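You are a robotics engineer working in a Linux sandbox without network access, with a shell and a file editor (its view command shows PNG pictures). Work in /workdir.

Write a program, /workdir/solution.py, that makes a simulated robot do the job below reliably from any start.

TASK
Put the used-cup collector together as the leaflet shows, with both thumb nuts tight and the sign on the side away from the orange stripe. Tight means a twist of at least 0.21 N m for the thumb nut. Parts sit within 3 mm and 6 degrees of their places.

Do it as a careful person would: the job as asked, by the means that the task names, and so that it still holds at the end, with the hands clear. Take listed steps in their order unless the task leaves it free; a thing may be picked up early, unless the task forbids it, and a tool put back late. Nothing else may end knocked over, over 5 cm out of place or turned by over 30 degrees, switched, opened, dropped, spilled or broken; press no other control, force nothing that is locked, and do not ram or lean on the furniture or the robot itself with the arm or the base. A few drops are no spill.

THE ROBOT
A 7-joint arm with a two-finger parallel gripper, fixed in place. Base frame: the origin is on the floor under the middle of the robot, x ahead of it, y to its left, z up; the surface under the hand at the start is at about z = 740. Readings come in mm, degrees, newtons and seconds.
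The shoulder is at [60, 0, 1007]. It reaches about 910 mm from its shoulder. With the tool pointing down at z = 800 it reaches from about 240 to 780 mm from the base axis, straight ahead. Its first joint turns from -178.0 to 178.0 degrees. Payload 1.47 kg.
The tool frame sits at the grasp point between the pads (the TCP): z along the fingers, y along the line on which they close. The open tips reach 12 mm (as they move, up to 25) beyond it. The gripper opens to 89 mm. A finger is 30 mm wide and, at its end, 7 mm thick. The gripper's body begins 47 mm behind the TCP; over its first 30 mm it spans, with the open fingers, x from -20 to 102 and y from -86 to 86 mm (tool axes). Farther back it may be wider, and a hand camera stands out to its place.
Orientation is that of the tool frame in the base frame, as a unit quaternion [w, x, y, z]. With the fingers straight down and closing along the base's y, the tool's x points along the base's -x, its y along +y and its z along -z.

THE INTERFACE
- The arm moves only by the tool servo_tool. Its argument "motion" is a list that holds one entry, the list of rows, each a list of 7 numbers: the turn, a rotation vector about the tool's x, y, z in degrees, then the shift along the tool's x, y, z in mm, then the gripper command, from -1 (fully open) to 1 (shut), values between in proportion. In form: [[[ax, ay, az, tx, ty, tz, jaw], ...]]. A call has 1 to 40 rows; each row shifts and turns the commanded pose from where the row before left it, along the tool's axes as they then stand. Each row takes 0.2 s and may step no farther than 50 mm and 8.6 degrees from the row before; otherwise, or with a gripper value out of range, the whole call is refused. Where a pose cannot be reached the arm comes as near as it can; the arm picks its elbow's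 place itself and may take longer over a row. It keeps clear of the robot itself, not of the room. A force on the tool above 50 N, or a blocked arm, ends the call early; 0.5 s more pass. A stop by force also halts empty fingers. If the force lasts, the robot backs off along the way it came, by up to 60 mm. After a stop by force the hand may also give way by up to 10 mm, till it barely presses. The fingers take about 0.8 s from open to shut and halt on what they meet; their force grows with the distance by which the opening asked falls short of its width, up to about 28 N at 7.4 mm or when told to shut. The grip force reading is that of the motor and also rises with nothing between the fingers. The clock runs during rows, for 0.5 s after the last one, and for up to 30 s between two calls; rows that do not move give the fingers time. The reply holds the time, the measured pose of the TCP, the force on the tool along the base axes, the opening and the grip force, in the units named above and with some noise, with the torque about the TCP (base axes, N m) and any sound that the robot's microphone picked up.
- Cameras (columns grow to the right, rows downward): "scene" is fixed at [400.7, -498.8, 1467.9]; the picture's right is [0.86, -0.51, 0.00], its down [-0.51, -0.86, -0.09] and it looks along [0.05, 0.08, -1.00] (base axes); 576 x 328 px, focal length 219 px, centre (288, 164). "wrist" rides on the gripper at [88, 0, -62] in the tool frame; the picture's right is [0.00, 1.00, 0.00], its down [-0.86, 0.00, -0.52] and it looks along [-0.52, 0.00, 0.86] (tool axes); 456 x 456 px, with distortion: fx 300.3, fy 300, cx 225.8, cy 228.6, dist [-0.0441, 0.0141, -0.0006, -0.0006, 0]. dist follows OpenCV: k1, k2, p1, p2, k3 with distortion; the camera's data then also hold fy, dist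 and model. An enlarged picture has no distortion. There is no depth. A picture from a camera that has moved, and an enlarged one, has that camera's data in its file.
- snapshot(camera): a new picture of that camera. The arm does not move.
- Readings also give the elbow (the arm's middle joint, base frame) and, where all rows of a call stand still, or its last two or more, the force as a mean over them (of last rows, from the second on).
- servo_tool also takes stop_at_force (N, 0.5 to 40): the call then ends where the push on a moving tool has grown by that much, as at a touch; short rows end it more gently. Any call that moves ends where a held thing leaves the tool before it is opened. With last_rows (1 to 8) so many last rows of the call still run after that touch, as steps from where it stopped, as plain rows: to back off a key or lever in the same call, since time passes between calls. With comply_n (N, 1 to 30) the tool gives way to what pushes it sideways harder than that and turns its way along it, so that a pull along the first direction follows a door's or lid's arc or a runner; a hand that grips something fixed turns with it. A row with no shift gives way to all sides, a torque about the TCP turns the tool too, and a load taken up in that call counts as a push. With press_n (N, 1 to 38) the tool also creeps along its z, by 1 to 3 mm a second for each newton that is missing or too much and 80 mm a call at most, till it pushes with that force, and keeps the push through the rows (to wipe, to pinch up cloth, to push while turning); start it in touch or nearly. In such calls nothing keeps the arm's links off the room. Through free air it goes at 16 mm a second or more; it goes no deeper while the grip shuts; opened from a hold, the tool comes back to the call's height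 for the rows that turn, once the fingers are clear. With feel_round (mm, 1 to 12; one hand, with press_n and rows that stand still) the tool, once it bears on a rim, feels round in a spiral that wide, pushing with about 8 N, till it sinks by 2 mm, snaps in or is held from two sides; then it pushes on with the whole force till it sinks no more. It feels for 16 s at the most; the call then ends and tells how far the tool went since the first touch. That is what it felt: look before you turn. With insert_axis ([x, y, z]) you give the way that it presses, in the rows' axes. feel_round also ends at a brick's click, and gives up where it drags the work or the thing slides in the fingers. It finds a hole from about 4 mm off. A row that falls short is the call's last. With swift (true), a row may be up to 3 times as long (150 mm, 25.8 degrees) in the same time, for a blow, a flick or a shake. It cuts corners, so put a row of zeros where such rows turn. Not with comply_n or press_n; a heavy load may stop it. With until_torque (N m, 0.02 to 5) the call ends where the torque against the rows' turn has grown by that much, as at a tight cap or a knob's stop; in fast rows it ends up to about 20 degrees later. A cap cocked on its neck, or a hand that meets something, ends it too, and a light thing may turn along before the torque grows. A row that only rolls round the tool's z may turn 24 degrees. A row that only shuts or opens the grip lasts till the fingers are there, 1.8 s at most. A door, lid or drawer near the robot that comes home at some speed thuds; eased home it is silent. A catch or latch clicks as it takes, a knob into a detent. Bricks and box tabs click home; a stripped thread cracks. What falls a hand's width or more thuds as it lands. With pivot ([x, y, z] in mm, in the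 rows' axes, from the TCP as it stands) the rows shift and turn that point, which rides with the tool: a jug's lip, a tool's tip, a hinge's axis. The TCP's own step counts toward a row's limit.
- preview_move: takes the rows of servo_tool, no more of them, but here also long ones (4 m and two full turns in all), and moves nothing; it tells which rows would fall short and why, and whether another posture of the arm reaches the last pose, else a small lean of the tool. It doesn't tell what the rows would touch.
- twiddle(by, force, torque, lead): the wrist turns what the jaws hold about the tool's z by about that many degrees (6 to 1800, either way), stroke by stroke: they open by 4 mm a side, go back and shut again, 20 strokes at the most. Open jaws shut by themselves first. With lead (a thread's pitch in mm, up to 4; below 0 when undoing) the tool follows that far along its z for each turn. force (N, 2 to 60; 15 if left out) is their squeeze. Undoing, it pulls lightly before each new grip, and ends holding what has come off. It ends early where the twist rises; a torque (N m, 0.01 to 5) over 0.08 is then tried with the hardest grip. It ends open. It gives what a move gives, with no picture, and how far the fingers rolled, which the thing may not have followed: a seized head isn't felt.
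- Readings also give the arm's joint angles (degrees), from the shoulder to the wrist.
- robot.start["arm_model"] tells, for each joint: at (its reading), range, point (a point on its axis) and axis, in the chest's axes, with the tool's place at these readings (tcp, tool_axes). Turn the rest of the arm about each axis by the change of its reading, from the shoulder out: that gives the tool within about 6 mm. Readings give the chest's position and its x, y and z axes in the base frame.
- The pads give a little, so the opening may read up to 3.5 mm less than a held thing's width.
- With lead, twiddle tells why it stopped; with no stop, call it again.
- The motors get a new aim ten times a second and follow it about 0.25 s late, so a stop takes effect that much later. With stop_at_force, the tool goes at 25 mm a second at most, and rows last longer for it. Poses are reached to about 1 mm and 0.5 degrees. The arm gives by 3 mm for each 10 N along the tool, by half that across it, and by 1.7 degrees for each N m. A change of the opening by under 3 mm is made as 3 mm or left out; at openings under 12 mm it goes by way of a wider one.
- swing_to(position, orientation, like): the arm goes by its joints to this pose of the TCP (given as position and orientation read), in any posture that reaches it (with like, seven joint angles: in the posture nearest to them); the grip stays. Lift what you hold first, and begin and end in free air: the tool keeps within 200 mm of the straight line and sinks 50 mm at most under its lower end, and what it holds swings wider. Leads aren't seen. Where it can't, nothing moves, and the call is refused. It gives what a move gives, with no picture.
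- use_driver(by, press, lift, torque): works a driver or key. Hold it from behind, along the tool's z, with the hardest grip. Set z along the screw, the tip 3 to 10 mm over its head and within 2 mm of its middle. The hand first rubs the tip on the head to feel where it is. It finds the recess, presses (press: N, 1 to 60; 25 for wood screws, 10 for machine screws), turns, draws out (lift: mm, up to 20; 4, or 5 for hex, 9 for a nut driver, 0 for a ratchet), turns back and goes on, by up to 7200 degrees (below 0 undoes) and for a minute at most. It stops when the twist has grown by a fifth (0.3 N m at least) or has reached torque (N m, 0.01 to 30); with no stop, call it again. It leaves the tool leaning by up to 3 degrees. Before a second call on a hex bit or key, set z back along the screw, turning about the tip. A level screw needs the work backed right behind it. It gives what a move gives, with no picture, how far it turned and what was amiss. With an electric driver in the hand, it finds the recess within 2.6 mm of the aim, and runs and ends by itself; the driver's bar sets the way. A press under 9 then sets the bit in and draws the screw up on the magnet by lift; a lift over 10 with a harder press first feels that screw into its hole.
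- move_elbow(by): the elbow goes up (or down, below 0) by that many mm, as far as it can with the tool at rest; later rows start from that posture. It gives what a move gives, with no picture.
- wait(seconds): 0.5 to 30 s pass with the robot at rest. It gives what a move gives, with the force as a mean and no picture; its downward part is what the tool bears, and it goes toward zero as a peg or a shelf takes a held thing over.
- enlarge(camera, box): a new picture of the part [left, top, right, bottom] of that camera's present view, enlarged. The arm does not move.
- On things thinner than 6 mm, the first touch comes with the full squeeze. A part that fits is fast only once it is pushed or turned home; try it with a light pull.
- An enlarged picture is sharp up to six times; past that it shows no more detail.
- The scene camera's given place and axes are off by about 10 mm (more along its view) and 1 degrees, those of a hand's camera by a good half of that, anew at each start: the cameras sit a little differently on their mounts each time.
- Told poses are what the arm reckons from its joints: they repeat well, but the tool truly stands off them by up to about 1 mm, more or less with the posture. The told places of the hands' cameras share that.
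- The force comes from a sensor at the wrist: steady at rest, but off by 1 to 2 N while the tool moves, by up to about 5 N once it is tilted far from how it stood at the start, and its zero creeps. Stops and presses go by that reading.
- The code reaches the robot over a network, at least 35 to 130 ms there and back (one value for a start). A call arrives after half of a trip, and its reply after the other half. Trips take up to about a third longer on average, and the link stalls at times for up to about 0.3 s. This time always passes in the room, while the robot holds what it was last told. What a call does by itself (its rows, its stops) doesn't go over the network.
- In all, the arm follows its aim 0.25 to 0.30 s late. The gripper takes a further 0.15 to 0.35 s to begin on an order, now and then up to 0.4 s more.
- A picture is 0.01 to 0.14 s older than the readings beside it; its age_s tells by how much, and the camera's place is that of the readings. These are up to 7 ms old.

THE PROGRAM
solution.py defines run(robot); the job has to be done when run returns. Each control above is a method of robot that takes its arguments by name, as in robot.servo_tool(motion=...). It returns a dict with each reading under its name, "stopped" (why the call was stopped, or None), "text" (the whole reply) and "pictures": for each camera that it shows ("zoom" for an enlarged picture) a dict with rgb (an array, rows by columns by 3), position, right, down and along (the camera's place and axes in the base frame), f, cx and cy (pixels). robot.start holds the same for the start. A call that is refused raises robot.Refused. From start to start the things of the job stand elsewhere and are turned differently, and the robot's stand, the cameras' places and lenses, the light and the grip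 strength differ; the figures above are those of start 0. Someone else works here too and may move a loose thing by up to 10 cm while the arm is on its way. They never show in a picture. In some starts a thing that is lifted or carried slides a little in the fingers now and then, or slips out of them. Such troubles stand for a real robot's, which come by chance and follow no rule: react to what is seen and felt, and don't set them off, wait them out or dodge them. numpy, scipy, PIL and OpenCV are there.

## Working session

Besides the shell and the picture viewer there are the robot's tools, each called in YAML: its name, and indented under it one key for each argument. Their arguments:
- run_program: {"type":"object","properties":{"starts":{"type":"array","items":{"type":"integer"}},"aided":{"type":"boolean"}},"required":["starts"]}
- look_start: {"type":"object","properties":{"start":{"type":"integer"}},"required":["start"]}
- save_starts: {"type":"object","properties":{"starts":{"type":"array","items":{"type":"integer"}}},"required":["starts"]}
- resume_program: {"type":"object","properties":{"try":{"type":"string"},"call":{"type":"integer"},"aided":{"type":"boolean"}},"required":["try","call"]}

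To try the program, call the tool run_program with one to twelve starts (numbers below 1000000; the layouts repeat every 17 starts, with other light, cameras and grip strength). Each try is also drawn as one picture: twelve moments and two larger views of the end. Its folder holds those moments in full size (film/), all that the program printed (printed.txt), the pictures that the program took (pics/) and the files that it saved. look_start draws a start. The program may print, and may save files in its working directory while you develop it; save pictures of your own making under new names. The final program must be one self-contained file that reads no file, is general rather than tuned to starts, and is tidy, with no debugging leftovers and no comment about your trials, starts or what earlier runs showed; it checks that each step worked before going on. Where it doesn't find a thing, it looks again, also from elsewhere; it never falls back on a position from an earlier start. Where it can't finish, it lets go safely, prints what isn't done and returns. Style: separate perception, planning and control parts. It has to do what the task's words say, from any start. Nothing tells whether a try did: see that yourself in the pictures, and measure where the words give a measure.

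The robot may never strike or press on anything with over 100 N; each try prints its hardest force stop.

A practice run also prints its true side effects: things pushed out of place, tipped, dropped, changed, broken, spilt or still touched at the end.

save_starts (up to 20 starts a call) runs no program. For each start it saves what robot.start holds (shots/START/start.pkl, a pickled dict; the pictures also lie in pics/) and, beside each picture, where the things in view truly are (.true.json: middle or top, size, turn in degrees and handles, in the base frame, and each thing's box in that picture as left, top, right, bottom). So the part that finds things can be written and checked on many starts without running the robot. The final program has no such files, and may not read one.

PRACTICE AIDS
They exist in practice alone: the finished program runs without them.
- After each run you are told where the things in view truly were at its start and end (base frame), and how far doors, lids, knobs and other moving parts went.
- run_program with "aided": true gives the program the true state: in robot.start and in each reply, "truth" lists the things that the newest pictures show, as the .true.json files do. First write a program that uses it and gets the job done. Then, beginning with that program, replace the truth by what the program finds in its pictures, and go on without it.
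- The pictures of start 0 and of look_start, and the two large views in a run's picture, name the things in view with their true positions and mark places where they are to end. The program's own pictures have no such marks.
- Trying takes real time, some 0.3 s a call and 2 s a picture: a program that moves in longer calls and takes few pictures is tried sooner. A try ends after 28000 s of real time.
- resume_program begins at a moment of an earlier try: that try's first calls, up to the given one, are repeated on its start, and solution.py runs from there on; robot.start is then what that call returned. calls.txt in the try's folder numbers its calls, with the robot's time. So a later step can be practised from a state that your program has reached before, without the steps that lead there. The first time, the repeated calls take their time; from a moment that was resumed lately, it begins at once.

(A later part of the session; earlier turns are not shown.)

```bash
cd /workdir/dev; cat src/c_parts.py src/d_perception.py
```

```text
TABLE = 740.
DECK = 14.      # top of the base's slab
SPIGOT_Y = 82.  # the tubes' seats, to either side of the middle
POST_Y = 147.
POST_TOP = 167.
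PLATE_FOOT = DECK + 130
PLATE_TOP = 6.
COLLAR_TOP = 22.
SLOT_X = 45.
SLOT_TOP = 20.
SPOUT = 38.     # length of the funnel's spout
LEDGE = 59.     # height of the ledge in the funnel
THREAD = 7.5    # a nut drops onto its post till it stands this far above the plate
PITCH = 1.25
SIDES = (-1, 1)

_SPIGOT = [(0, DECK), (42.4, DECK), (42.4, DECK + 7), (39, DECK + 12), (0, DECK + 12)]
_SPIGOTS = [Lathe(_SPIGOT, (0, side * SPIGOT_Y), soft=[2]) for side in SIDES]
_RING = Lathe([(27.9, DECK), (32, DECK), (32, DECK + 8), (29.4, DECK + 8), (27.9, DECK + 6.5)], soft=[4])
_POSTS = [Lathe([(0, DECK), (4, DECK), (4, POST_TOP - 1.2), (3, POST_TOP), (0, POST_TOP)],
                (0, side * POST_Y), soft=[2]) for side in SIDES]
_COLLAR = Lathe([(10.5, PLATE_TOP), (19, PLATE_TOP), (19, COLLAR_TOP), (12, COLLAR_TOP), (10.5, COLLAR_TOP - 1.5)],
                soft=[0, 4])

SLOT = Shape(Block((10.8, 66.8), (PLATE_TOP, SLOT_TOP), (SLOT_X, 0), corner=2),
             Hole(Block((4.7, 60.7), (PLATE_TOP, SLOT_TOP), (SLOT_X, 0))))
SPIGOT = Part("spigot", Shape(Lathe(_SPIGOT, soft=[2])), [Bulk((85,), (DECK, DECK + 12))], "dark")
COLLAR = Part("collar", Shape(_COLLAR), [Bulk((38,), (PLATE_TOP, COLLAR_TOP))], "dark")
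BASE = Part("base", Shape(*_SPIGOTS, _RING, *_POSTS),
            [Bulk((116, 330), (0, DECK))] + [Bulk((11,), (0, POST_TOP), (0, side * POST_Y)) for side in SIDES]
            + [Bulk((85,), (0, DECK + 12), (0, side * SPIGOT_Y)) for side in SIDES],
            "dark", Shape(*_SPIGOTS), symmetry=360, landmark=(SPIGOT, (0, SPIGOT_Y, 0)))
BOTTLE = Part("drain bottle",
              Shape(Lathe([(0, 0), (27, 0), (27, 93), (15.5, 108), (15.5, 120), (13.5, 120), (13.5, 2), (0, 2)],
                          soft=[2, 3, 6])),
              [Bulk((54,), (0, 100)), Bulk((31,), (100, 120))], "pale",
              Shape(disc(24, 5, 85)), [np.eye(4), lying(90, 27)],
              grips=[Grip((0, 0, z), 14, 54, 74) for z in (78, 48, 20)])
TUBE = Part("cup tube", Shape(Lathe([(43, 0), (46, 0), (46, 130), (43, 130)])),
            [Bulk((92,), (0, 130))], "green", rests=[np.eye(4), lying(90, 46)],
            grips=[Grip((0, 44.5, 116), 14, 4, 34, (0, 180), range(-20, 21, 10)),
                   Grip((0, 44.5, 114), 0, 4, 34, (0, 180), range(-65, 66, 10), corner=-Z)])
PLATE = Part("top plate",
             Shape(Block((110, 330), (1, PLATE_TOP), corner=12), _COLLAR, *SLOT.pieces,
                   *[Hole(disc(radius, 1, PLATE_TOP, (0, side * y)))
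                     for radius, y in ((41.45, SPIGOT_Y), (4.7, POST_Y)) for side in SIDES]),
             [Bulk((110, 330), (0, PLATE_TOP)), Bulk((38,), (0, COLLAR_TOP)),
              Bulk((11, 67), (0, SLOT_TOP), (SLOT_X, 0))], "dark", rests=[pose((0, 0, 9))], symmetry=360,
             landmark=(COLLAR, (0, 0, 0)),
             grips=[Grip((0, 0, 14), 6, 38, 46, spins=(0, 180, 90, 270), leans=(0, -5, 5, -10, 10))])
NUT = Part("thumb nut",
           Shape(Lathe([(5, 0), (8.7, 0), (8.7, 5), (14.05, 5), (14.6, 5.6), (14.6, 14), (14.05, 15), (4.35, 15),
                        (4.35, .7)], soft=[4, 5, 8])),
           [Bulk((30,), (0, 15))], "neutral", rests=[np.eye(4), lying(90, 15), lying(180, 15)],
           stopovers=[np.eye(4), lying(90, 15), lying(90, 22)],
           grips=[Grip((0, 0, 10), 7, 30, 46), Grip((0, 0, 14), 0, 30, 40, corner=Z)])
FUNNEL = Part("drain funnel",
              Shape(Lathe([(7.5, 0), (8.6, 0), (10, 1.5), (10, SPOUT), (16.5, SPOUT), (29, 53.7), (29, 70), (26.5, 70),
                           (26.5, LEDGE), (21, LEDGE), (21, 52), (7.5, 40)], soft=[0, 1, 2, 3, 4, 5, 8, 10, 11])),
              [Bulk((20,), (0, SPOUT)), Bulk((44,), (SPOUT, LEDGE)), Bulk((58,), (47, 70), bore=53)], "orange",
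              rests=[np.eye(4), lying(70.5, 9.9), lying(180, 70)], stopovers=[lying(70.5, 9.9), lying(90, 29)],
              grips=[Grip((0, 0, 62), 9, 58, 74), Grip((0, 0, 69), 0, 58, 68, corner=Z), Grip((0, 0, 20), 9, 20, 36)])
STRAINER = Part("strainer",
                Shape(Lathe([(0, 0), (24.75, 0), (24.75, 3), (6.5, 3), (6.5, 24), (5.5, 25), (0, 25)], soft=[1, 4])),
                [Bulk((49.5,), (0, 3)), Bulk((13,), (0, 25))], "neutral",
                rests=[np.eye(4), lying(130, 20.1)], stopovers=[np.eye(4), lying(45, 18), lying(62, 22)],
                grips=[Grip((0, 0, 19), 7, 13, 22), Grip((0, 0, 1.5), 7, 49.5, 66)])
SIGN = Part("sign", Shape(Block((4, 60), (0, 110))), [Bulk((4, 60), (0, 110))], "yellow",
            Shape(Block((4, 56), (20, 108))), [np.eye(4), lying(90, 2)], symmetry=180,
            stopovers=[lying(90, 2)],
            grips=[Grip((0, 0, 94), 14, 4, 28, spins=[90])]
            + [Grip((1.7, 0, z), 0, 60, 69, (0, 180), range(-155, 156, 10), corner=X) for z in (85, 55, 25)])

KIT = {PLATE: 1, TUBE: 2, BOTTLE: 1, FUNNEL: 1, SIGN: 1, STRAINER: 1, NUT: 2}

# What is built onto the work table, as seen from the base's place: the risers for the plate, a stand for the funnel,
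# the holder of the sign, and the leaflet's stand and board.
HOLDER_DEPTH = 16.
FITTINGS = Part("fittings", None,
                [Bulk((114, 10), (0, 9), (-165, side * 125)) for side in SIDES]
                + [Bulk((34,), (0, 36), (5, -335), bore=22), Bulk((260, 450), (0, 100), (207, 0))]
                + [Bulk((3.5, 68), (0, HOLDER_DEPTH), (-95 + side * 4.5, -335)) for side in SIDES])
LEAFLET = Part("leaflet", None, [Bulk((10, 430), (0, 332), (5, 0))])
LEAFLET_AT = pose((87, 0, 100), turn(Y, 36))

# ============================================================================
# Perception
# ============================================================================

FINGER_WIDTH = 30
FINGER = (0, 18, 38, 50, 75, 90, 120), (7, 10, 16, 36, 42, 42, 18)  # its thickness at these distances behind the tip


def tip_reach(opening):
    """How far the fingertips stand out beyond the TCP: the fingers swing on 55 mm links."""
    return np.sqrt(55 ** 2 - (opening / 2 - 9) ** 2) - 29.9


def finger_corners(opening):
    """For each finger, the corners of its tapering stretches, in the tool frame."""
    sections = list(zip(*FINGER))
    return [np.array([(edge * FINGER_WIDTH / 2, side * (opening / 2 + y), tip_reach(opening) - back)
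                      for back, thickness in stretch for y in (0, thickness) for edge in SIDES])
            for side in SIDES for stretch in zip(sections, sections[1:])]


def hidden(points, eye, things):
    """Which points lie behind one of these things."""
    behind = np.zeros(len(points), bool)
    ways, lengths = unit(eye - points), np.linalg.norm(eye - points, axis=1)
    for thing in things:
        back = inverse(thing.at)
        for bulk in thing.part.bulk:
            offset, radius = apply(thing.at, bulk.middle) - points, np.linalg.norm(bulk.half)
            near = np.flatnonzero(~behind & (np.linalg.norm(np.cross(offset, ways), axis=1) < radius))
            gone, least = np.full(len(near), 5.), np.full(len(near), np.inf)
            for _ in range(14 if len(near) else 0):
                ahead = bulk.distance(apply(back, points[near] + gone[:, None] * ways[near]))
                gone, least = np.minimum(gone + np.maximum(ahead, 3), lengths[near]), np.minimum(least, ahead)
            behind[near] = least < .7
    return behind


class Camera:
    """The hand camera: its told place on the tool, and how it truly sits on its mount."""

    def __init__(self, picture, tool):
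        self.on_tool = inverse(tool) @ pose(picture["position"], self.axes(picture))
        self.focal, self.centre = picture["f"], np.array([picture["cx"], picture["cy"]])
        self.width = picture["rgb"].shape[1]
        self.mount = np.eye(4)
        self.balance = np.ones(3, np.float32)  # gains that take out the colour cast

    @staticmethod
    def axes(picture):
        return Rotation.from_matrix(np.c_[picture["right"], picture["down"], picture["along"]]).as_matrix()

    def set_balance(self, view, grey_points):
        cast = np.median(view.read(view.rgb / self.balance + 4, view.project(grey_points))[0], 0)
        self.balance = (cast.mean() / cast).clip(.8, 1.25).astype(np.float32)

    def box_around(self, tool, points):
        """The square of the picture that holds these points."""
        seen = apply(inverse(tool @ self.on_tool @ self.mount), points)
        pixels = np.clip(seen[:, :2] / np.maximum(seen[:, 2:], 1) * self.focal + self.centre, 0, self.width)
        low, high = pixels.min(0), pixels.max(0)
        side = int(np.clip((high - low).max() + 10, self.width / 5, self.width))
        left, top = np.clip((low + high - side) / 2, 0, self.width - side).astype(int).tolist()
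        return [left, top, left + side, top + side]


class View:
    """One undistorted picture of the hand camera."""

    def __init__(self, camera, picture, tcp, opening):
        self.camera, self.tool = camera, pose(tcp, camera.axes(picture) @ camera.on_tool[:3, :3].T)
        self.told = self.tool @ camera.on_tool
        self.focal, self.centre = picture["f"], np.array([picture["cx"], picture["cy"]]) - .5
        self.rgb = cv2.GaussianBlur(picture["rgb"] * camera.balance, (0, 0), .9)
        self.free = np.zeros(self.rgb.shape[:2], np.uint8)
        self.free[4:-4, 4:-4] = 1
        for corners in finger_corners(opening):
            self.cover(apply(self.tool, corners))
        across, down = (cv2.Sobel(self.rgb, cv2.CV_32F, dx, 1 - dx, scale=1 / 8) for dx in (1, 0))
        xx, yy, xy = (across ** 2).sum(2), (down ** 2).sum(2), (across * down).sum(2)
        self.grain = max(np.sqrt(np.median(xx + yy)), .5)
        self._directions = {0: np.dstack([xx - yy, 2 * xy]) / (xx + yy + (2.5 * self.grain) ** 2)[..., None]}
        self._paints = {}

    @property
    def pose(self):
        return self.told @ self.camera.mount

    def project(self, points, camera_pose=None):
        seen = apply(inverse(self.pose if camera_pose is None else camera_pose), points)
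        return seen[..., :2] / np.maximum(seen[..., 2:], 1) * self.focal + self.centre

    def scale(self, point):
        """mm per pixel at a point."""
        return np.linalg.norm(point - self.pose[:3, 3]) / self.focal

    def cover(self, corners, margin=1.):
        """Leaves out the stretch of the picture that a convex thing hides."""
        hull = cv2.convexHull(np.clip(self.project(corners), -5000, 5000).astype(np.int32))
        cv2.fillPoly(self.free, [hull], 0)
        cv2.polylines(self.free, [hull], True, 0, 4 + int(2 * margin / self.scale(corners.mean(0))))

    def read(self, layer, pixels):
        """A layer's values at these pixels, and whether each is in clear view."""
        x, y = (np.clip(pixels[..., i] + .5, 0, layer.shape[1 - i] - 1).astype(int) for i in (0, 1))
        return layer[y, x], self.free[y, x] > 0

    def directions(self, blur):
        """The edges' doubled normal directions; near unit length on any clear edge."""
        blur = round(blur)
        if blur not in self._directions:
            self._directions[blur] = cv2.GaussianBlur(self._directions[0], (0, 0), blur)
        return self._directions[blur]

    def paint(self, name):
        """Where the picture has this kind of colour."""
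        if name not in self._paints:
            r, g, b = np.moveaxis(self.rgb + 4, 2, 0)
            neutral = (np.abs(np.log(b / r)) < .28) & (np.abs(np.log(g * g / (r * b))) < .25)
            self._paints[name] = {
                "green": (g > 1.25 * r) & (g > .98 * b),
                "orange": (r > 1.35 * g) & (r > 1.7 * b),
                "yellow": (g > 1.4 * b) & (r > .9 * g) & (r < 1.4 * g),
                "dark": neutral & (g < .9 * np.median(g)),
                "pale": neutral & (g > .6 * np.median(g)),
                "neutral": neutral}[name]
        return self._paints[name]

    def outline(self, shape, at, spacing=5, blockers=()):
        """The shape's edge points that the camera can see, and their normals in the picture."""
        eye = apply(inverse(at), self.pose[:3, 3])
        points, ways = shape.edges(eye, spacing * self.scale(at[:3, 3]))
        pixels = self.project(apply(at, points))
        keep = (np.abs(pixels / len(self.free) - .5) < .6).all(1)
        keep[keep] = ~shape.hides(points[keep], eye)
        keep[keep] = ~hidden(apply(at, points[keep]), self.pose[:3, 3], blockers)
        along = unit(self.project(apply(at, points[keep] + .1 * ways[keep])) - pixels[keep])
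        return points[keep], np.c_[along[:, 1], -along[:, 0]]

    def edge_match(self, points, normals, blur=0):
        """How well sets of points lie on edges with these normals (up to 1), and the share in view."""
        found, clear = self.read(self.directions(blur), self.project(points))
        wanted = np.c_[normals[:, 0] ** 2 - normals[:, 1] ** 2, 2 * normals[:, 0] * normals[:, 1]]
        count = clear.sum(-1)
        return ((found * wanted).sum(-1) * clear).sum(-1) / np.maximum(count, 12), count / max(len(normals), 1)

    def paint_match(self, name, points):
        """The share of each set of points that has this colour, and the share in view."""
        found, clear = self.read(self.paint(name), self.project(points))
        return (found & clear).sum(-1) / np.maximum(clear.sum(-1), 1), clear.mean(-1)

    def nearest_edges(self, pixels, normals, reach):
        """For each pixel, how far along its normal the nearest clear edge is, and how sure that is."""
        steps = np.arange(-reach - 1, reach + 1.01, .5)
        colours = 0
        for aside in (-2, 0, 2):
            grid = pixels[:, None] + normals[:, None] * steps[:, None] + aside * normals[:, None, ::-1] * [1, -1]
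            colours += cv2.remap(self.rgb, grid.astype(np.float32), None, cv2.INTER_CUBIC,
                                 borderMode=cv2.BORDER_REPLICATE) / 3
        slope = np.linalg.norm(colours[:, 2:] - colours[:, :-2], axis=2) / self.grain
        before, here, after, steps = slope[:, :-2], slope[:, 1:-1], slope[:, 2:], steps[2:-2]
        merit = ((here > before) & (here >= after)) * (
            np.minimum(here, 8) * np.exp(-(steps / reach) ** 2) + .01 * here)
        best = np.arange(len(pixels)), merit.argmax(1)
        bend = np.minimum(before[best] - 2 * here[best] + after[best], -1e-6)
        offsets = steps[best[1]] + np.clip(.25 * (before[best] - after[best]) / bend, -.5, .5)
        return offsets, np.clip((here[best] - 1.3) / 3, 0, 1) * (merit[best] > 0) * self.read(self.free, pixels)[1]


class Sighting:
    """A part's pose as some pictures show it, with the share of its edges that were found there."""

    def __init__(self, views, part, at, blockers):
        self.at, seen = at, []
        # Pictures from different postures disagree by a fraction of a millimetre.
        play = np.array(list(itertools.product(np.arange(-.9, 1, .3) if len(views) > 1 else [0], repeat=2)))
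        for view in views:
            points, normals = view.outline(part.shape, at, blockers=blockers)
< truncated lines 264-270 >
...enough)


def measure(views, part, guess, spread, blockers=(), frame=None):
    """Fits a part's edges to one or more pictures.

    `spread` is how far the guess may be off, as a twist in `frame` (the part's middle, level, if left out).
    """
    frame = pose(apply(guess, part.middle)) if frame is None else frame
    spread, local = np.maximum(spread, 1e-3), inverse(frame) @ guess

    def placed(values):
        return frame @ twist(values) @ local

    def outlines(values, spacing):
        every = [(view, *view.outline(part.shape, placed(values), spacing, blockers)) for view in views]
        return [outline for outline in every if len(outline[1]) >= 12]

    def narrow():
        """Narrows the spread down by trying many poses on ever less blurred edges."""
        random = np.random.default_rng(0)
        values, scatter = np.zeros(6), np.diag(spread ** 2.)
        for remaining in range(6, 0, -1):
            tried = np.vstack([values, random.multivariate_normal(values, scatter, 500)])
            turns = Rotation.from_rotvec(tried[:, 3:], degrees=True).as_matrix()
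            merit = -.002 * ((tried / spread) ** 2).sum(1)
            for view, points, normals in outlines(values, 8):
                moved = apply(frame, apply(local, points) @ turns.transpose(0, 2, 1) + tried[:, None, :3])
                blur = np.clip(.4 * np.abs(np.diff(view.project(moved[:40]), axis=0)).mean(), 1, 2 * remaining)
                match, in_view = view.edge_match(moved, normals, blur)
                merit += match * np.sqrt(in_view / max(in_view[0], .05)).clip(0, 1) / len(views)
            best = tried[np.argsort(-merit)[:20]]
            values, scatter = best[:5].mean(0), np.cov(best.T) + .02 * scatter
        return values

    def settle(values):
        """Moves the pose till the part's outline lies on the pictures' edges."""
        for reach in (5, 4, 3, 3, 2.5, 2.5):
            stiffness, pull = np.diag(2 / spread ** 2), -2 * values / spread ** 2
            for view, points, normals in outlines(values, 5):
                pixels = view.project(apply(placed(values), points))
                offsets, weights = view.nearest_edges(pixels, normals, reach)
                weights = weights / (1 + (offsets / (.35 * reach)) ** 2) ** 1.5
                effect = np.array([((view.project(apply(placed(values + nudge), points)) - pixels) * normals).sum(1)
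                                   for nudge in 1e-3 * np.eye(6)]) / 1e-3
                stiffness, pull = stiffness + (effect * weights) @ effect.T, pull + (effect * weights) @ offsets
            values = values + np.linalg.solve(stiffness, pull)
        return Sighting(views, part, placed(values), blockers)

    near, far = settle(np.zeros(6)), settle(narrow())
    return far if far.edges > near.edges + .015 else near


class Ground:
    """The heights of the table and of the upright things on it, around a place."""
    CELL, REACH = 3, 390

    def __init__(self, centre, things):
        self.corner, span = centre[:2] - self.REACH, np.arange(0, 2 * self.REACH, self.CELL)
        places = np.dstack([*np.meshgrid(*(self.corner[:, None] + span), indexing="ij"), np.zeros((len(span),) * 2)])
        self.heights = np.full(places.shape[:2], TABLE)
        for thing in things:
            for bulk in thing.part.bulk if thing.upright else ():
                places[..., 2] = level = apply(thing.at, bulk.middle)[2]
                above = bulk.distance(apply(inverse(thing.at), places) * [1, 1, 0] + bulk.middle * Z) < -1
                if bulk.half[1] + bulk.half[0] > 15:  # nothing comes to rest on a post
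                    self.heights[above] = np.maximum(self.heights[above], level + bulk.half[2])

    def dropped(self, origins, part, way):
        """These origins, raised or lowered till the part, turned this way, bears on the ground."""
        middle = apply(way, part.middle)
        points = apply(way, part.skin)
        points = points[points[:, 2] < middle[2] + 1]
        places = origins[:, None, :2] + (middle + .8 * (points - middle))[:, :2]
        x, y = np.moveaxis(np.clip((places - self.corner) / self.CELL + .5, 0, len(self.heights) - 1).astype(int), -1, 0)
        return np.c_[origins[:, :2], (self.heights[x, y] - points[:, 2]).max(1)]


def candidates(views, part, ways, places, step, agreeing, most=6, ground=None):
    """The likeliest poses of a part that lies in one of these ways at one of these places, or on the ground there.

    A pose counts for as much as the weakest of its `agreeing` best pictures makes of it.
    """
    anchor = part.middle
    if part.landmark and not ground:
        landmark, anchor = part.landmark
        near = candidates(views, landmark, part.rests[:1], places, step, agreeing, 10)
        places = np.vstack([places[:0]] + [grid(pose([*at[:2, 3], places[0, 2]]), (-4, 5), (-4, 5), 4) for at in near])
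    found = []
    for way in ways:
        origins = places - apply(way, anchor) * [1, 1, 0]
        origins = ground.dropped(origins, part, way) if ground else origins
        flecks = origins[:, None] + apply(way, part.flecks[:12])
        painted = np.array([np.all(np.greater(view.paint_match(part.paint, flecks), .55), 0) for view in views])
        likely = np.flatnonzero(painted.sum(0) >= agreeing)
        tiles = np.unique((places[likely, :2] - places[:1, :2]) // 90, axis=0, return_inverse=True)[1].ravel()
        for tile in np.unique(tiles):
            members = likely[tiles == tile]
            merits = np.zeros((len(views), len(members)))
            for i in np.flatnonzero(painted[:, members].any(1)):
                points, normals = views[i].outline(part.shape, shifted(way, origins[members].mean(0)),
                                                   max(3, part.size / 40 / views[i].scale(origins[members[0]])))
                blur = .5 * step / views[i].scale(origins[members[0]])
                match, in_view = views[i].edge_match(origins[members, None] + apply(way, points), normals, blur)
                merits[i] = match * painted[i, members] * np.minimum(in_view / .8, 1)
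            merits = np.sort(merits, 0)[-agreeing]
            for _ in range(2):
                best = merits.argmax()
                found.append((merits[best], shifted(way, origins[members[best]])))
                merits[np.linalg.norm(places[members] - places[members[best]], axis=1) < 20] = 0
    chosen = []
    for merit, at in sorted(found, key=lambda item: -item[0]):
        if len(chosen) < most and merit > .05 and not any(same_pose(part, at, other, 12, 20) for other in chosen):
            chosen.append(at)
    return chosen


def same_pose(part, a, b, distance, angle):
    """Whether two poses of a part agree, but for turns that do not show."""
    spin = angle_between(a[:3, 0], b[:3, 0]) if part.symmetry else 0
    spin = min(spin, 180 - spin) if part.symmetry == 180 else spin
    return (np.linalg.norm(apply(a, part.middle) - apply(b, part.middle)) < distance
            and max(angle_between(a[:3, 2], b[:3, 2]), spin) < angle)


def ways_to_lie(part, rest):
    """The rest pose, turned about the upright in steps fine enough for a search."""
    if not part.symmetry and abs(rest[2, 2]) > .99:
        return [rest]
    span = part.symmetry if part.symmetry and rest[2, 2] > .99 else 360
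    return [pose(rotation=turn(Z, a)) @ rest for a in np.arange(0, span, np.clip(1500 / part.size, 4, 15))]


def grid(frame, x_range, y_range, step):
    return apply(frame, list(itertools.product(np.arange(*x_range, step), np.arange(*y_range, step), [0])))


def calibrate(camera, sightings, base):
    """Sets the camera's mount so that all (view, pose) sightings of the base agree; returns the base's pose."""
    marks = np.array([(x, y, DECK + 8) for x in (-40, 40) for y in (-120, 0, 120)]
                     + [(0, side * POST_Y, .7 * POST_TOP) for side in SIDES])
    seen = [view.project(apply(at, marks)) for view, at in sightings]
    spread = np.array([8, 8, 8, 1, 1, 1, 30, 30, 1, .15, .15, 5])

    def misses(values):
        points = apply(base @ twist(values[6:]), marks)
        return np.r_[np.ravel([(view.project(points, view.told @ twist(values[:6])) - pixels)
                               * view.scale(base[:3, 3]) / .6 for (view, _), pixels in zip(sightings, seen)]),
                     values / spread]

    values = least_squares(misses, np.zeros(12), loss="soft_l1").x
    camera.mount = twist(values[:6])
    return base @ twist(values[6:])


def slack(shift, rise, tilt, spin):
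    """How far a pose may be off: level and upright, in mm, then in tilt and in spin."""
    return np.array([shift, shift, rise, tilt, tilt, spin], float)


def levelled(at, height=TABLE):
    """The upright pose at this height that has the same place and heading."""
    return pose([*at[:2, 3], height], turn(Z, heading(at[:3, 0])))


def settled(part, at, level):
    """The pose set right for a part that rests on a table at this level, or None if it does not."""
    for rest in part.rests:
        down = at[:3, :3] @ rest[2, :3]
        if angle_between(down, Z) < 6:
            middle, rotation = apply(at, part.middle), turn_between(down, Z) @ at[:3, :3]
            height = level + apply(rest, part.middle)[2]
            if abs(height - middle[2]) < 5:
                return pose([*middle[:2], height] - rotation @ part.middle, rotation)
    return None


def find(views, part, places, step, taken, count=1):
    """The poses of up to `count` parts of a kind that lie flat on the table, apart from the things `taken`."""
    found, spread = [], slack(5, 4, 3, 3) if part is PLATE else slack(5, 1.5, 1.5, 6)
    for rest in part.rests:
        for guess in candidates(views, part, ways_to_lie(part, rest), places, step, 2, 2 + 2 * count):
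            paints = [(view, *view.paint_match(part.paint, apply(guess, part.flecks))) for view in views]
            showing = sorted((item for item in paints if item[2] > .75),
                             key=lambda item: -item[1] / item[0].scale(guess[:3, 3]))
            sightings = sorted((measure([view], part, guess, spread) for view, _, _ in showing[:3]),
                               key=lambda sighting: -sighting.merit)[:2]
            if len(sightings) == 2 and same_pose(part, sightings[0].at, sightings[1].at, 10, 15):
                found.append((np.mean([sighting.merit for sighting in sightings]), sightings[0].at))
        chosen = []
        for merit, at in sorted(found, key=lambda item: -item[0]):
            others = taken + [Thing(part, other) for _, other in chosen]
            if merit > .48 and len(chosen) < count and not any(overlap(Thing(part, at), other) for other in others):
                chosen.append((merit, at))
        if len(chosen) == count and chosen[-1][0] > .68:
            break
    return [right_way_round(views, part, at) for _, at in chosen]


def ways_to_fall(part):
    """The ways a part may come to lie among other things, in steps fine enough for a search."""
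    if part is PLATE:
        return ways_to_lie(part, np.eye(4))
    step = 15 if part.size > 80 else 30
    ways = [turn(Z, angle) @ turn(Y, tilt) for tilt in range(0, 91 if part in (TUBE, SIGN) else 181, step)
            for angle in np.linspace(0, 360, max(1, int(360 * np.sin(np.radians(tilt)) / step)), endpoint=False)]
    if part is SIGN:
        ways += [turn(Z, angle) @ turn(Y, tilt) @ turn(Z, roll) for angle in range(0, 180, step)
                 for tilt, roll in [(0, 0)] + [(90, roll) for roll in range(step, 180, step)]]
    return [pose(rotation=way) for way in ways]


def find_fallen(views, thing, centre, reach, step, others, hints=()):
    """Sightings of a thing that lies anyhow near a place, the best first; `hints` are poses to try as well.

    It may lie on the table, on the other things, or in its seat.
    """
    part = thing.part
    solids = [(Bulk((4000, 4000), (0, TABLE)), np.eye(4))] + [(bulk, o.at) for o in others for bulk in o.part.bulk]
    places = grid(pose(centre * [1, 1, 0]), (-reach, reach + 1), (-reach, reach + 1), step)
    guesses = candidates(views, part, ways_to_fall(part), places, step, 2, 16, Ground(centre, others)) + list(hints)
    if thing.seat is not None and np.linalg.norm((thing.seat[:3, 3] - centre)[:2]) < reach + 20:
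        guesses += [thing.seat, shifted(thing.seat, 8 * Z)]
    sightings = []
    for guess in guesses if len(views) > 1 else ():
        sighting = measure(views, part, guess, slack(step * .7 + 1, part.size / 30 + 1, 7, 7), others)
        if thing.seat is None or np.linalg.norm((sighting.at - thing.seat)[:3, 3]) > 12:
            points = apply(sighting.at, part.shape.edges(np.array([300., 0, 0]), 5)[0])
            sunk = -min(bulk.distance(apply(inverse(at), points)).min() for bulk, at in solids)
            sighting.merit /= 1 + (max(sunk - 1.2, 0) / 4) ** 2
        sighting.at = right_way_round(views, part, sighting.at)
        sightings.append(sighting)
    distinct = []
    for sighting in sorted(sightings, key=lambda other: -other.merit):
        if not any(same_pose(part, sighting.at, other.at, 10, 180) for other in distinct):
            distinct.append(sighting)
    return distinct


def overlap(thing, other):
    """Whether a thing would stand inside another, or a loose one inside it."""
    return any(piece.distance(apply(inverse(outer.at), inner.middle)) < 0
               for inner, outer in [(thing, other), (other, thing)][:1 + other.loose] for piece in outer.part.bulk)


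def slot_match(view, plate):
    points, normals = view.outline(SLOT, plate, 3)
    return max(np.prod(view.edge_match(apply(shifted(plate, plate[:3, 0] * dx), points), normals))
               for dx in np.arange(-2, 2.1, .5)) if len(points) else 0


def text_match(view, sign):
    """How much darker the sign's upper half is than its lower half."""
    halves = np.array([[(0, y, z + low) for y in range(-24, 25) for z in range(46)] for low in (5, 59)])
    red, clear = view.read(view.rgb[..., 0], view.project(apply(sign, halves)))
    return np.log(red[0].mean() / red[1].mean()) * (clear.mean() > .95)


def end_for_end(part):
    return pose(2 * part.middle, turn(X, 180))


def right_way_round(views, part, at):
    """Tells apart two poses with the same outline: by the slot of the plate, and by the text of a fallen sign."""
    if part is PLATE:
        return max(at, at @ HALF_TURN, key=lambda plate: sum(slot_match(view, plate) for view in views))
    if part is SIGN and abs(at[2, 2]) < .7:
        return max(at, at @ end_for_end(SIGN), key=lambda sign: sum(text_match(view, sign) for view in views))
    return at


def stripe_share(view, base):
    """How much of the stripe's place on the base's -x face is orange, and the share of it in view."""
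    rows = np.array([[(-58, y, z) for y in range(-40, 41, 4)] for z in range(2, 13)])
    orange, in_view = view.paint_match("orange", apply(base, rows))
    return orange.max(), in_view.mean()
```

```bash
cd /workdir/dev; sed -n 170,192p src/d_perception.py; cat src/e_kinematics.py src/f_planning.py src/g_control.py
```

```text
class Sighting:
    """A part's pose as some pictures show it, with the share of its edges that were found there."""

    def __init__(self, views, part, at, blockers):
        self.at, seen = at, []
        # Pictures from different postures disagree by a fraction of a millimetre.
        play = np.array(list(itertools.product(np.arange(-.9, 1, .3) if len(views) > 1 else [0], repeat=2)))
        for view in views:
            points, normals = view.outline(part.shape, at, blockers=blockers)
            edges, clear = view.edge_match(apply(at, points) + (play @ view.pose[:3, :2].T)[:, None], normals)
            seen.append((edges.max(), view.paint_match(part.paint, apply(at, part.flecks))[0],
                         clear.mean() * len(points) / max(len(view.outline(part.shape, at)[0]), 1)))
        shown = np.array(seen)[:, 2]
        self.edges, paint, self.in_view = np.average(seen, 0, shown + 1e-6)
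        enough = np.minimum(shown / .3, 1).sum() / min(len(views), 2)
        self.merit = self.edges * min(1, .5 + paint) * min(1, enough)


def measure(views, part, guess, spread, blockers=(), frame=None):
    """Fits a part's edges to one or more pictures.

    `spread` is how far the guess may be off, as a twist in `frame` (the part's middle, level, if left out).
    """
# ============================================================================
# Planning
# ============================================================================

def hand(position, facing, lean=0.):
    """A tool pose with the fingers down and the camera looking towards `facing`.

    A positive lean swings the fingertips towards the camera's side.
    """
    return pose(position, turn(Z, facing) @ turn(Y, lean) @ np.diag([-1., 1, -1]))


class Kinematics:
    """The arm's postures with the elbow straight up."""
    FREE = [0, 1, 3, 4, 5, 6]

    def __init__(self, start):
        model = start["arm_model"]
        chest = pose(start["chest position"], np.transpose(start["chest axes"]))
        self.rest, limits = np.array(model["at"]), np.array(model["range"])
        self.lowest = np.maximum(limits[:, 0] + 10, [-180, -50, -180, 36, -120, -60, -180])
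        self.highest = np.minimum(limits[:, 1] - [10, 10, 10, 3, 10, 10, 10], [180, 180, 180, 180, 120, 180, 180])
        self.points = apply(chest, model["point"])
        self.axes = unit(np.array(model["axis"]) @ chest[:3, :3].T)
        self.tool = chest @ pose(model["tcp"], Rotation.from_matrix(np.transpose(model["tool_axes"])).as_matrix())
        self.shoulder = self.points[0]

    def forward(self, joints):
        """The tool's pose, and the point and the axis of each joint."""
        turns = Rotation.from_rotvec(self.axes * (joints - self.rest)[:, None], degrees=True).as_matrix()
        moved, points, axes = np.eye(4), [], []
        for point, axis, rotation in zip(self.points, self.axes, turns):
            points.append(apply(moved, point))
            axes.append(moved[:3, :3] @ axis)
            moved = moved @ pose(point - rotation @ point, rotation)
        return moved @ self.tool, np.array(points), np.array(axes)

    def solve(self, tool):
        """Joint angles for a tool pose, or None where it is out of easy reach."""
        bearing = heading(tool[:3, 3] - 250 * tool[:3, 2] - self.shoulder)
        level = turn_between(tool[:3, 2], -Z) @ tool[:3, 0]
        joints = np.array([bearing, 10, 0, 100, 0, 70, wrap(bearing - heading(level))])
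        for _ in range(30):
            reached, points, axes = self.forward(joints)
            miss = np.r_[tool[:3, 3] - reached[:3, 3], 3.5 * turn_vector(tool[:3, :3] @ reached[:3, :3].T)]
            if np.abs(miss).max() < .3:
                joints[6] = wrap(joints[6])
                within = ((joints > self.lowest) & (joints < self.highest)).all()
                return joints if within and abs(joints[5]) > 12 else None  # a straight wrist moves badly
            effect = np.c_[np.radians(np.cross(axes, reached[:3, 3] - points)), 3.5 * axes][self.FREE].T
            step = np.linalg.solve(effect.T @ effect + .02 * np.eye(6), effect.T @ miss)
            joints[self.FREE] += step * min(1, 25 / np.abs(step).max())
        return None


def hand_points(opening):
    """Points all over the gripper, its camera and the wrist, in the tool frame."""
    fingers = [(x, side * (opening / 2 + share * np.interp(back, *FINGER)), tip_reach(opening) - back)
               for side in SIDES for back in range(0, 121, 5) for x in (-15, -5, 5, 15) for share in (0, .35, .7, 1)]
    return np.vstack([fingers, _HAND_BODY])


_HAND_BODY = np.vstack([piece.skin(11) for piece in (
    Bulk((44, 100), (-77, -47)), Bulk((76, 106), (-150, -77)), Bulk((88,), (-290, -150)),
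    Bulk((34, 60), (-88, -47), (87, 0)), Bulk((66, 40), (-150, -88), (71, 0)))])


class Scene:
    """The things of the job, and the room around them that the arm must keep out of.

    `site` lies under the middle of the base, with x pointing away from the robot.
    """

    def __init__(self, site, shoulder):
        self.site, self.things = site, [Thing(FITTINGS, site), Thing(LEAFLET, site @ LEAFLET_AT)]
        self.unseen = []  # room that is kept clear till it has been looked at
        self.table = (Bulk((3000, 3000), (-100, 0)), site)
        self.robot = (Bulk((240,), (-600, 100)), pose(shoulder))
        self.surroundings = [  # the wall, and what is on the neighbouring tables
            (Bulk((100, 3000), (0, 900), (350, 0)), site), (Bulk((540, 400), (0, 70), (30, 670)), site),
            (Bulk((220, 400), (0, 370), (190, 670)), site), (Bulk((540, 400), (0, 40), (30, -680)), site)]

    def of(self, part):
        return [thing for thing in self.things if thing.part is part]

    def obstacles(self, without=()):
        return self.surroundings + self.unseen + [(piece, thing.at) for thing in self.things if thing not in without
                                                  for piece in thing.part.bulk]

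    def canopy(self):
        """The room that the loose things might take if someone moved them."""
        return [(Bulk((thing.part.size + 150,), (TABLE, thing.skin[:, 2].max())), pose(thing.middle * [1, 1, 0]))
                for thing in self.things if thing.loose]

    def open_table(self, step):
        """Places all over the table where a part may lie."""
        places = grid(np.eye(4), (-260, 290), (-470, 460), step)
        return apply(self.site, places[(places[:, 0] < 78) | (np.abs(places[:, 1]) > 222)])


def gap(points, obstacles, enough=40.):
    """The least distance from the points to the obstacles, counted up to `enough`."""
    middle = (points.min(0) + points.max(0)) / 2
    radius = np.linalg.norm(points - middle, axis=1).max()
    for bulk, at in obstacles:
        back = inverse(at)
        if bulk.distance(apply(back, middle)) < radius + enough:
            enough = min(enough, bulk.distance(apply(back, points)).min())
    return enough


def backed(tool, distance):
    return shifted(tool, -distance * tool[:3, 2])


def strain(joints):
    """How awkward a posture is: the arm drawn back or folded far, the wrist bent back, or the hand rolled far."""
    return (max(0, -35 - joints[1]) / 2 + max(0, joints[3] - 140) / 5 + 12 * (joints[5] < 0)
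            + max(0, abs(joints[6]) - 130) / 10)


def spins(part):
    """The turns that leave a part looking the same."""
    ends = [np.eye(4), end_for_end(part)] if part is TUBE else [np.eye(4)]
    return [end @ pose(rotation=turn(Z, angle)) for end in ends for angle in range(0, 360, part.symmetry or 15)]


class Planner:
    """Chooses tool poses and paths that the arm can reach and that touch nothing."""
    LINK_RADIUS = 58

    def __init__(self, kinematics, scene, camera):
        self.kinematics, self.scene, self.camera = kinematics, scene, camera

    def room(self, joints, points, without=(), table=True, more=()):
        """How far the arm, and these points that ride on the tool, are from everything."""
        tool, centres, _ = self.kinematics.forward(joints)
        obstacles = self.scene.obstacles(without) + [self.scene.table] * table + list(more)
        links = np.vstack([np.linspace(a, b, 8) for a, b in zip(centres[3:6], centres[4:7])])
        return min(gap(apply(tool, points), obstacles + [self.scene.robot]),
                   gap(links, obstacles + [self.scene.table], 40 + self.LINK_RADIUS) - self.LINK_RADIUS)

    def free(self, tool, points, margin, most_strain=np.inf):
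        """Whether the arm gets there with this margin."""
        joints = self.kinematics.solve(tool)
        return joints is not None and strain(joints) < most_strain and self.room(joints, points) > margin

    def viewpoint(self, target, distance, facing, lean, points, blockers):
        """A free tool pose that shows the target from about this distance and side, past the things `blockers`."""
        options = itertools.product(range(-180, 180, 30), (0, -15, 15, -30, 30), (1, .8, 1.2, .6))
        for aside, tilt, share in sorted(options, key=lambda o: abs(o[0]) / 3 + abs(o[1]) + 70 * abs(o[2] - 1)):
            tool = hand((0, 0, 0), facing + aside, lean + tilt)
            tool = shifted(tool, target - apply(tool @ self.camera.on_tool, share * distance * Z))
            eye = (tool @ self.camera.on_tool)[:3, 3]
            if not hidden(target[None], eye, blockers)[0] and self.free(tool, points, 30, 3.5):
                return tool
        return None

    def way_out(self, tool, distance, points):
        """The farthest pose, up to this distance behind the tool, that the hand can freely back to."""
        steps = np.arange(20, distance + 1, 5)
        free = itertools.takewhile(lambda back: self.free(backed(tool, back), points, 1), steps[2:])
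        return backed(tool, max([min(distance, 25), *free]))

    def exits(self, tool, joints, points):
        """(distance, tool pose, posture) for the places that a free straight move leads to."""
        found, least = [(0, tool, joints)], min(self.room(joints, points) - 1, 6)
        inward = unit((self.kinematics.shoulder - tool[:3, 3]) * [1, 1, 0])
        for way in Z, unit(Z + .5 * inward), unit(Z - .5 * inward), -tool[:3, 2]:
            for distance in range(20, 321, 20):
                moved = shifted(tool, distance * way)
                posture = self.kinematics.solve(moved)
                if posture is None or self.room(posture, points) < least:
                    break
                if distance % 40 == 0 and not any(np.allclose(moved, other[1], atol=5) for other in found):
                    found.append((distance + 20 * (way is not Z), moved, posture))
        return found

    def route(self, start, joints, goal, points):
        """A free way: the pose to go straight to, and the postures to swing through from there.

        The last of them leads straight to the goal. None if there is no such way.
        """
        end = self.kinematics.solve(goal)
        if end is None:
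            return None

        def free(posture):
            return self.room(posture, points, more=canopy) > margin

        def clear(a, b):
            on_the_way = np.linspace(a, b, int(np.abs(b - a) @ [12, 12, 6, 9, 6, 6, 3] / 25) + 3)[1:-1]
            coarse_first = np.argsort([format(i + 1, "012b")[::-1] for i in range(len(on_the_way))])
            return all(map(free, on_the_way[coarse_first]))

        exits = self.exits(start, joints, points), self.exits(goal, end, points)
        detours = [self.kinematics.solve(pose(apply(self.scene.site, (x, y, z)), tool[:3, :3]))
                   for z in (220, 300, 150) for x in (-150, -230) for y in (0, -200, 200) for tool in (start, goal)]
        for margin, canopy in (20, self.scene.canopy()), (25, ()), (10, ()):
            outs, ins = ([way for way in ways if free(way[2])] for ways in exits)
            for a, b in sorted(itertools.product(outs, ins), key=lambda pair: pair[0][0] + pair[1][0]):
                if clear(a[2], b[2]):
                    return a[1], [b[2]]
            for via in (posture for posture in detours if posture is not None and free(posture)):
                a = next((a for a in outs if clear(a[2], via)), None)
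                b = a and next((b for b in ins if clear(via, b[2])), None)
                if b:
                    return a[1], [via, b[2]]
        return None

    @staticmethod
    def holds(part, grip):
        """The tool's poses in the part's frame that hold it, the straightest first, each with its drawback."""
        for offset, lean, spin in itertools.product(grip.offsets, sorted(grip.leans, key=abs), grip.spins):
            hold = backed(hand(grip.point, spin, lean), tip_reach(grip.width) - grip.bite) @ pose(offset * X)
            if grip.corner is not None:
                if hold[:3, 2] @ grip.corner < .4:
                    continue
                hold = shifted(hold, -FINGER_WIDTH / 2 * np.sign(hold[:3, 0] @ grip.corner) * hold[:3, 0])
            if gap(apply(hold, _HAND_BODY), [(piece, np.eye(4)) for piece in part.bulk]) > 3:
                yield hold, abs(lean) / 4 + abs(offset)

    def stance(self, part, at, grip, hold, without=(), margin=2., dislike=lambda tool: 0):
        """The drawback of the best turn of a part at `at` for the hand to stand in this hold, and that turn.

        The hand has to be free there, and also a little way up and back.
        """
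        points, options = hand_points(grip.opening), []
        for spin in spins(part):
            tool = at @ spin @ hold
            tilt = angle_between(tool[:3, 2], -Z)
            if tilt < 100 and gap(apply(tool, points), [self.scene.table]) > 1:
                options.append((tilt / 8 + tilt ** 2 / 200 + 40 * abs(tool[2, 1]), spin))
        best, obstacles = (np.inf, None), self.scene.obstacles(without)
        for drawback, spin in sorted(options, key=lambda option: option[0]):
            tool, room = at @ spin @ hold, 20
            for shift in 0, 25 * Z, -25 * tool[:3, 2], 50 * unit(Z - tool[:3, 2]):
                if room > margin and drawback + 60 / room < best[0]:
                    room = gap(apply(shifted(tool, shift), points), obstacles, room)
            if room > margin and drawback + 60 / room < best[0]:
                postures = [self.kinematics.solve(t) for t in (tool, shifted(tool, 40 * Z), backed(tool, 40))]
                if all(q is not None and self.room(q, points, without, table=False) > margin for q in postures):
                    best = min(best, (drawback + 60 / room + strain(postures[0]) + dislike(tool), spin),
                               key=lambda option: option[0])
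        return best

    def picks(self, thing, grip):
        """The holds in which a thing can be taken where it lies, the best first: (drawback, hold, its turn)."""
        def dislike(tool):
            eye = (backed(tool, 40) @ self.camera.on_tool)[:3, 3]
            blocked = hidden(thing.skin[::5], eye, [other for other in self.scene.things if other is not thing])
            alike = [abs(tool[:3, 1] @ old[:3, 1]) > .9 and tool[:3, 2] @ old[:3, 2] > .99 for old in thing.tried]
            return 20 * max(blocked.mean() - .25, 0) + 15 * sum(alike)

        stances = [(drawback, hold, *self.stance(thing.part, thing.at, grip, hold, [thing], dislike=dislike))
                   for hold, drawback in self.holds(thing.part, grip)]
        return sorted(((drawback + more, hold, spin) for drawback, hold, more, spin in stances if spin is not None),
                      key=lambda pick: pick[0])

    def grasp(self, thing, goal, picks=None):
        """How to take a thing so that it can be put at `goal`, or None.

        That is a grip, a hold (the tool's pose in the thing's frame) and the turn of that frame that it goes with.
        """
        for grip in thing.part.grips:
            least, best = np.inf, None
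            for picking, hold, spin in picks(grip) if picks else self.picks(thing, grip):
                if picking < least:
                    drawback = picking + self.stance(thing.part, goal, grip, hold, [thing])[0]
                    if drawback < least:
                        least, best = drawback, (grip, hold, spin)
            if best:
                return best
        return None

    def openness(self, place, obstacles):
        """How much room there is around and above a place on the table, and to the table's edges."""
        x, y, _ = apply(inverse(self.scene.site), place)
        return gap(np.array([[*place[:2], TABLE + z] for z in (5, 50, 110)]), obstacles, min(x + 240, 470 - abs(y), 130))

    def open_spots(self, thing):
        """The most open places on the table, some way apart."""
        obstacles, places = self.scene.obstacles([thing]), grid(self.scene.site, (-170, 200), (-370, 371), 20)
        rooms, spots = [self.openness(place, obstacles) for place in places], []
        for i in np.argsort(rooms)[::-1]:
            if rooms[i] > 45 and all(np.linalg.norm(places[i] - spot) > 90 for spot in spots):
                spots.append(places[i])
        return spots

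    def moves(self, thing, rests, most_spots):
        """The free poses on the table, lying in these ways, that a thing can be taken to, each with its grasp."""
        picks, part = functools.cache(lambda grip: self.picks(thing, grip)), thing.part
        obstacles = self.scene.obstacles([thing])
        for rest, spot in itertools.product(rests, self.open_spots(thing)[:most_spots]):
            for angle in range(0, 360, 360 if rest[2, 2] > .99 else 45):
                at = pose(spot, self.scene.site[:3, :3] @ turn(Z, angle)) @ rest
                at = shifted(at, (spot - apply(at, part.middle)) * [1, 1, 0])
                grasp = gap(apply(at, part.skin), obstacles) > 10 and self.grasp(thing, at, picks)
                if grasp:
                    yield at, grasp

    def stopover(self, thing, further=True):
        """A pose on the table from which a thing is easier to take, and the grasp to get it there; or None."""
        def from_there(at, plan):
            now, thing.at = thing.at, at
            found, thing.at = plan(), now
            return found

        for at, grasp in self.moves(thing, thing.part.stopovers, 5):
            if at[2, 2] > thing.at[2, 2] + .6 or from_there(at, lambda: self.grasp(thing, thing.seat)):
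                return at, grasp
        as_it_lies = min(thing.part.rests, key=lambda rest: abs(rest[2, 2] - thing.at[2, 2]))
        for at, grasp in itertools.islice(self.moves(thing, [as_it_lies], 2), 8 * further):
            if from_there(at, lambda: self.stopover(thing, False)):
                return at, grasp
        return None

    def nudge(self, thing):
        """The first and last tool pose of a push with the shut fingers that takes a thing into more open room."""
        obstacles, points, skin = self.scene.obstacles([thing]), hand_points(0), thing.skin
        body, least = [(bulk, thing.at) for bulk in thing.part.bulk], min(gap(skin, obstacles), 0) - 2
        pushes, whim = [], np.random.default_rng(len(thing.tried))
        for angle in range(0, 360, 20):
            way = turn(Z, angle) @ X
            for length in itertools.takewhile(lambda d: gap(skin + d * way, obstacles) > least, range(10, 71, 10)):
                room = self.openness(thing.middle + length * way, obstacles)
                if length > 20 and room > min(self.openness(thing.middle, obstacles), 40):
                    pushes.append((room + whim.normal(0, 5), angle, length))
        tilts = [np.eye(3)] + [turn(turn(Z, a) @ X, tilt) for tilt in (20, 40) for a in range(0, 360, 45)]
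        for angle, length in dict(push[1:] for push in sorted(pushes, reverse=True)[::-1]).items().__reversed__():
            way = turn(Z, angle) @ X
            for tilt, facing in itertools.product(tilts, (90, 270, 60, 120, 240, 300, 0, 180)):
                tool = pose(rotation=tilt) @ hand((0, 0, 0), angle + facing)
                tool = shifted(tool, thing.middle - apply(tool, (tip_reach(0) - 4) * Z))
                tool = shifted(tool, (max(skin[:, 2].min() + 2, thing.middle[2] - 10) - apply(tool, points)[:, 2].min()) * Z)
                while (clear := gap(apply(tool, points), body)) < 5:
                    tool = shifted(tool, -max(5.5 - clear, 1) * way)
                path = [shifted(tool, d * way) for d in range(0, length + 6, 5)]
                above = [shifted(t, z * Z) for t in (tool, path[-1]) for z in (20, 50)]
                if (all(gap(apply(t, points), obstacles) > 2 for t in path + above)
                        and all(gap(apply(t, points), body) > 2 for t in above[:2])
                        and all(self.free(t, points[:1], 1) for t in (tool, above[1], above[3]))):
                    return tool, path[-1]
        return None
# ============================================================================
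# Control
# ============================================================================

class Trouble(Exception):
    """Something did not go as planned; the step is tried again."""


class Arm:
    """Moves the tool and the fingers, and keeps the latest readings."""
    WIDEST = 88.9

    def __init__(self, robot, kinematics):
        self.robot, self.kinematics, self.jaw = robot, kinematics, -1.
        self._read(robot.start)
        self.aim = self.tool  # the commanded pose, from which the rows of servo_tool count

    def _read(self, reply):
        w, x, y, z = reply["orientation"]
        self.tool = pose(reply["position"], Rotation.from_quat([x, y, z, w]).as_matrix())
        self.joints, self.opening = np.array(reply["joint angles"]), reply["grip_width"]
        self.force, self.torque = np.array(reply["force"]), np.array(reply["ft_torque"])
        self.stopped = reply.get("stopped")

    def _servo(self, rows, **options):
        try:
            self._read(self.robot.servo_tool(motion=[[[*map(float, row), self.jaw] for row in rows]], **options))
        except self.robot.Refused as refusal:
            raise Trouble(f"a move was refused ({refusal})") from refusal

    def picture(self, box):
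        return self.robot.enlarge(camera="wrist", box=box)["pictures"]["zoom"]

    def rest(self, seconds=.5):
        self._read(self.robot.wait(seconds=seconds))

    def follow(self, path, **options):
        """Goes through these poses, which lie close together; False if it was stopped on the way."""
        for first in range(0, len(path), 40):
            poses = [self.aim] + path[first:first + 40]
            self._servo([np.roll(twist_of(inverse(a) @ b), 3) for a, b in zip(poses, poses[1:])], **options)
            self.aim = poses[-1]
            if self.stopped:
                self.aim = self.tool
                if "on the row's line" in self.stopped:
                    line = [between(a, b, share) for a, b in zip(poses, poses[1:]) for share in np.linspace(0, 1, 21)]
                    self.aim = min(line, key=lambda at: np.linalg.norm((at - self.tool)[:3, 3]))
                return False
        return True

    def move(self, goal, step=25., **options):
        """Goes straight to the goal; False if it was stopped on the way."""
        way = twist_of(inverse(self.aim) @ goal)
        count = int(np.ceil(max(np.linalg.norm(way[:3]) / step, np.linalg.norm(way[3:]) / 6, 1)))
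        return self.follow([between(self.aim, goal, (i + 1) / count) for i in range(count)], **options)

    def feel(self, goal, force=5):
        """Goes slowly to the goal; False if it touched something first."""
        return self.move(goal, 4, stop_at_force=force)

    def swing(self, joints):
        """Goes by the joints to this posture; False if it was stopped on the way."""
        tool = self.kinematics.forward(joints)[0]
        x, y, z, w = Rotation.from_matrix(tool[:3, :3]).as_quat().tolist()
        try:
            self._read(self.robot.swing_to(position=tool[:3, 3].tolist(), orientation=[w, x, y, z],
                                           like=joints.tolist()))
        except self.robot.Refused:
            count = int(np.abs(joints - self.joints) @ [15, 15, 10, 10, 8, 8, 6] / 35) + 2
            path = [self.kinematics.forward(posture)[0] for posture in np.linspace(self.joints, joints, count)]
            return self.move(path[0]) and self.follow(path[1:])
        self.aim = self.tool if self.stopped else tool
        return not self.stopped

    def set_fingers(self, opening):
        self.jaw = float(np.clip(1 - 2 * opening / self.WIDEST, -1, 1))
        self._servo(np.zeros((2, 6)))

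    def search_hole(self, direction, radius, force):
        """Presses the held part along `direction` and lets it feel round for the way in."""
        self._servo(np.zeros((2, 6)), press_n=force, feel_round=radius,
                    insert_axis=(self.aim[:3, :3].T @ direction).tolist())
        self.aim = self.tool

    def twiddle(self, by, **options):
        self._read(self.robot.twiddle(by=float(by), **options))
        self.aim, self.jaw = self.tool, float(np.clip(1 - 2 * self.opening / self.WIDEST, -1, 1))
```

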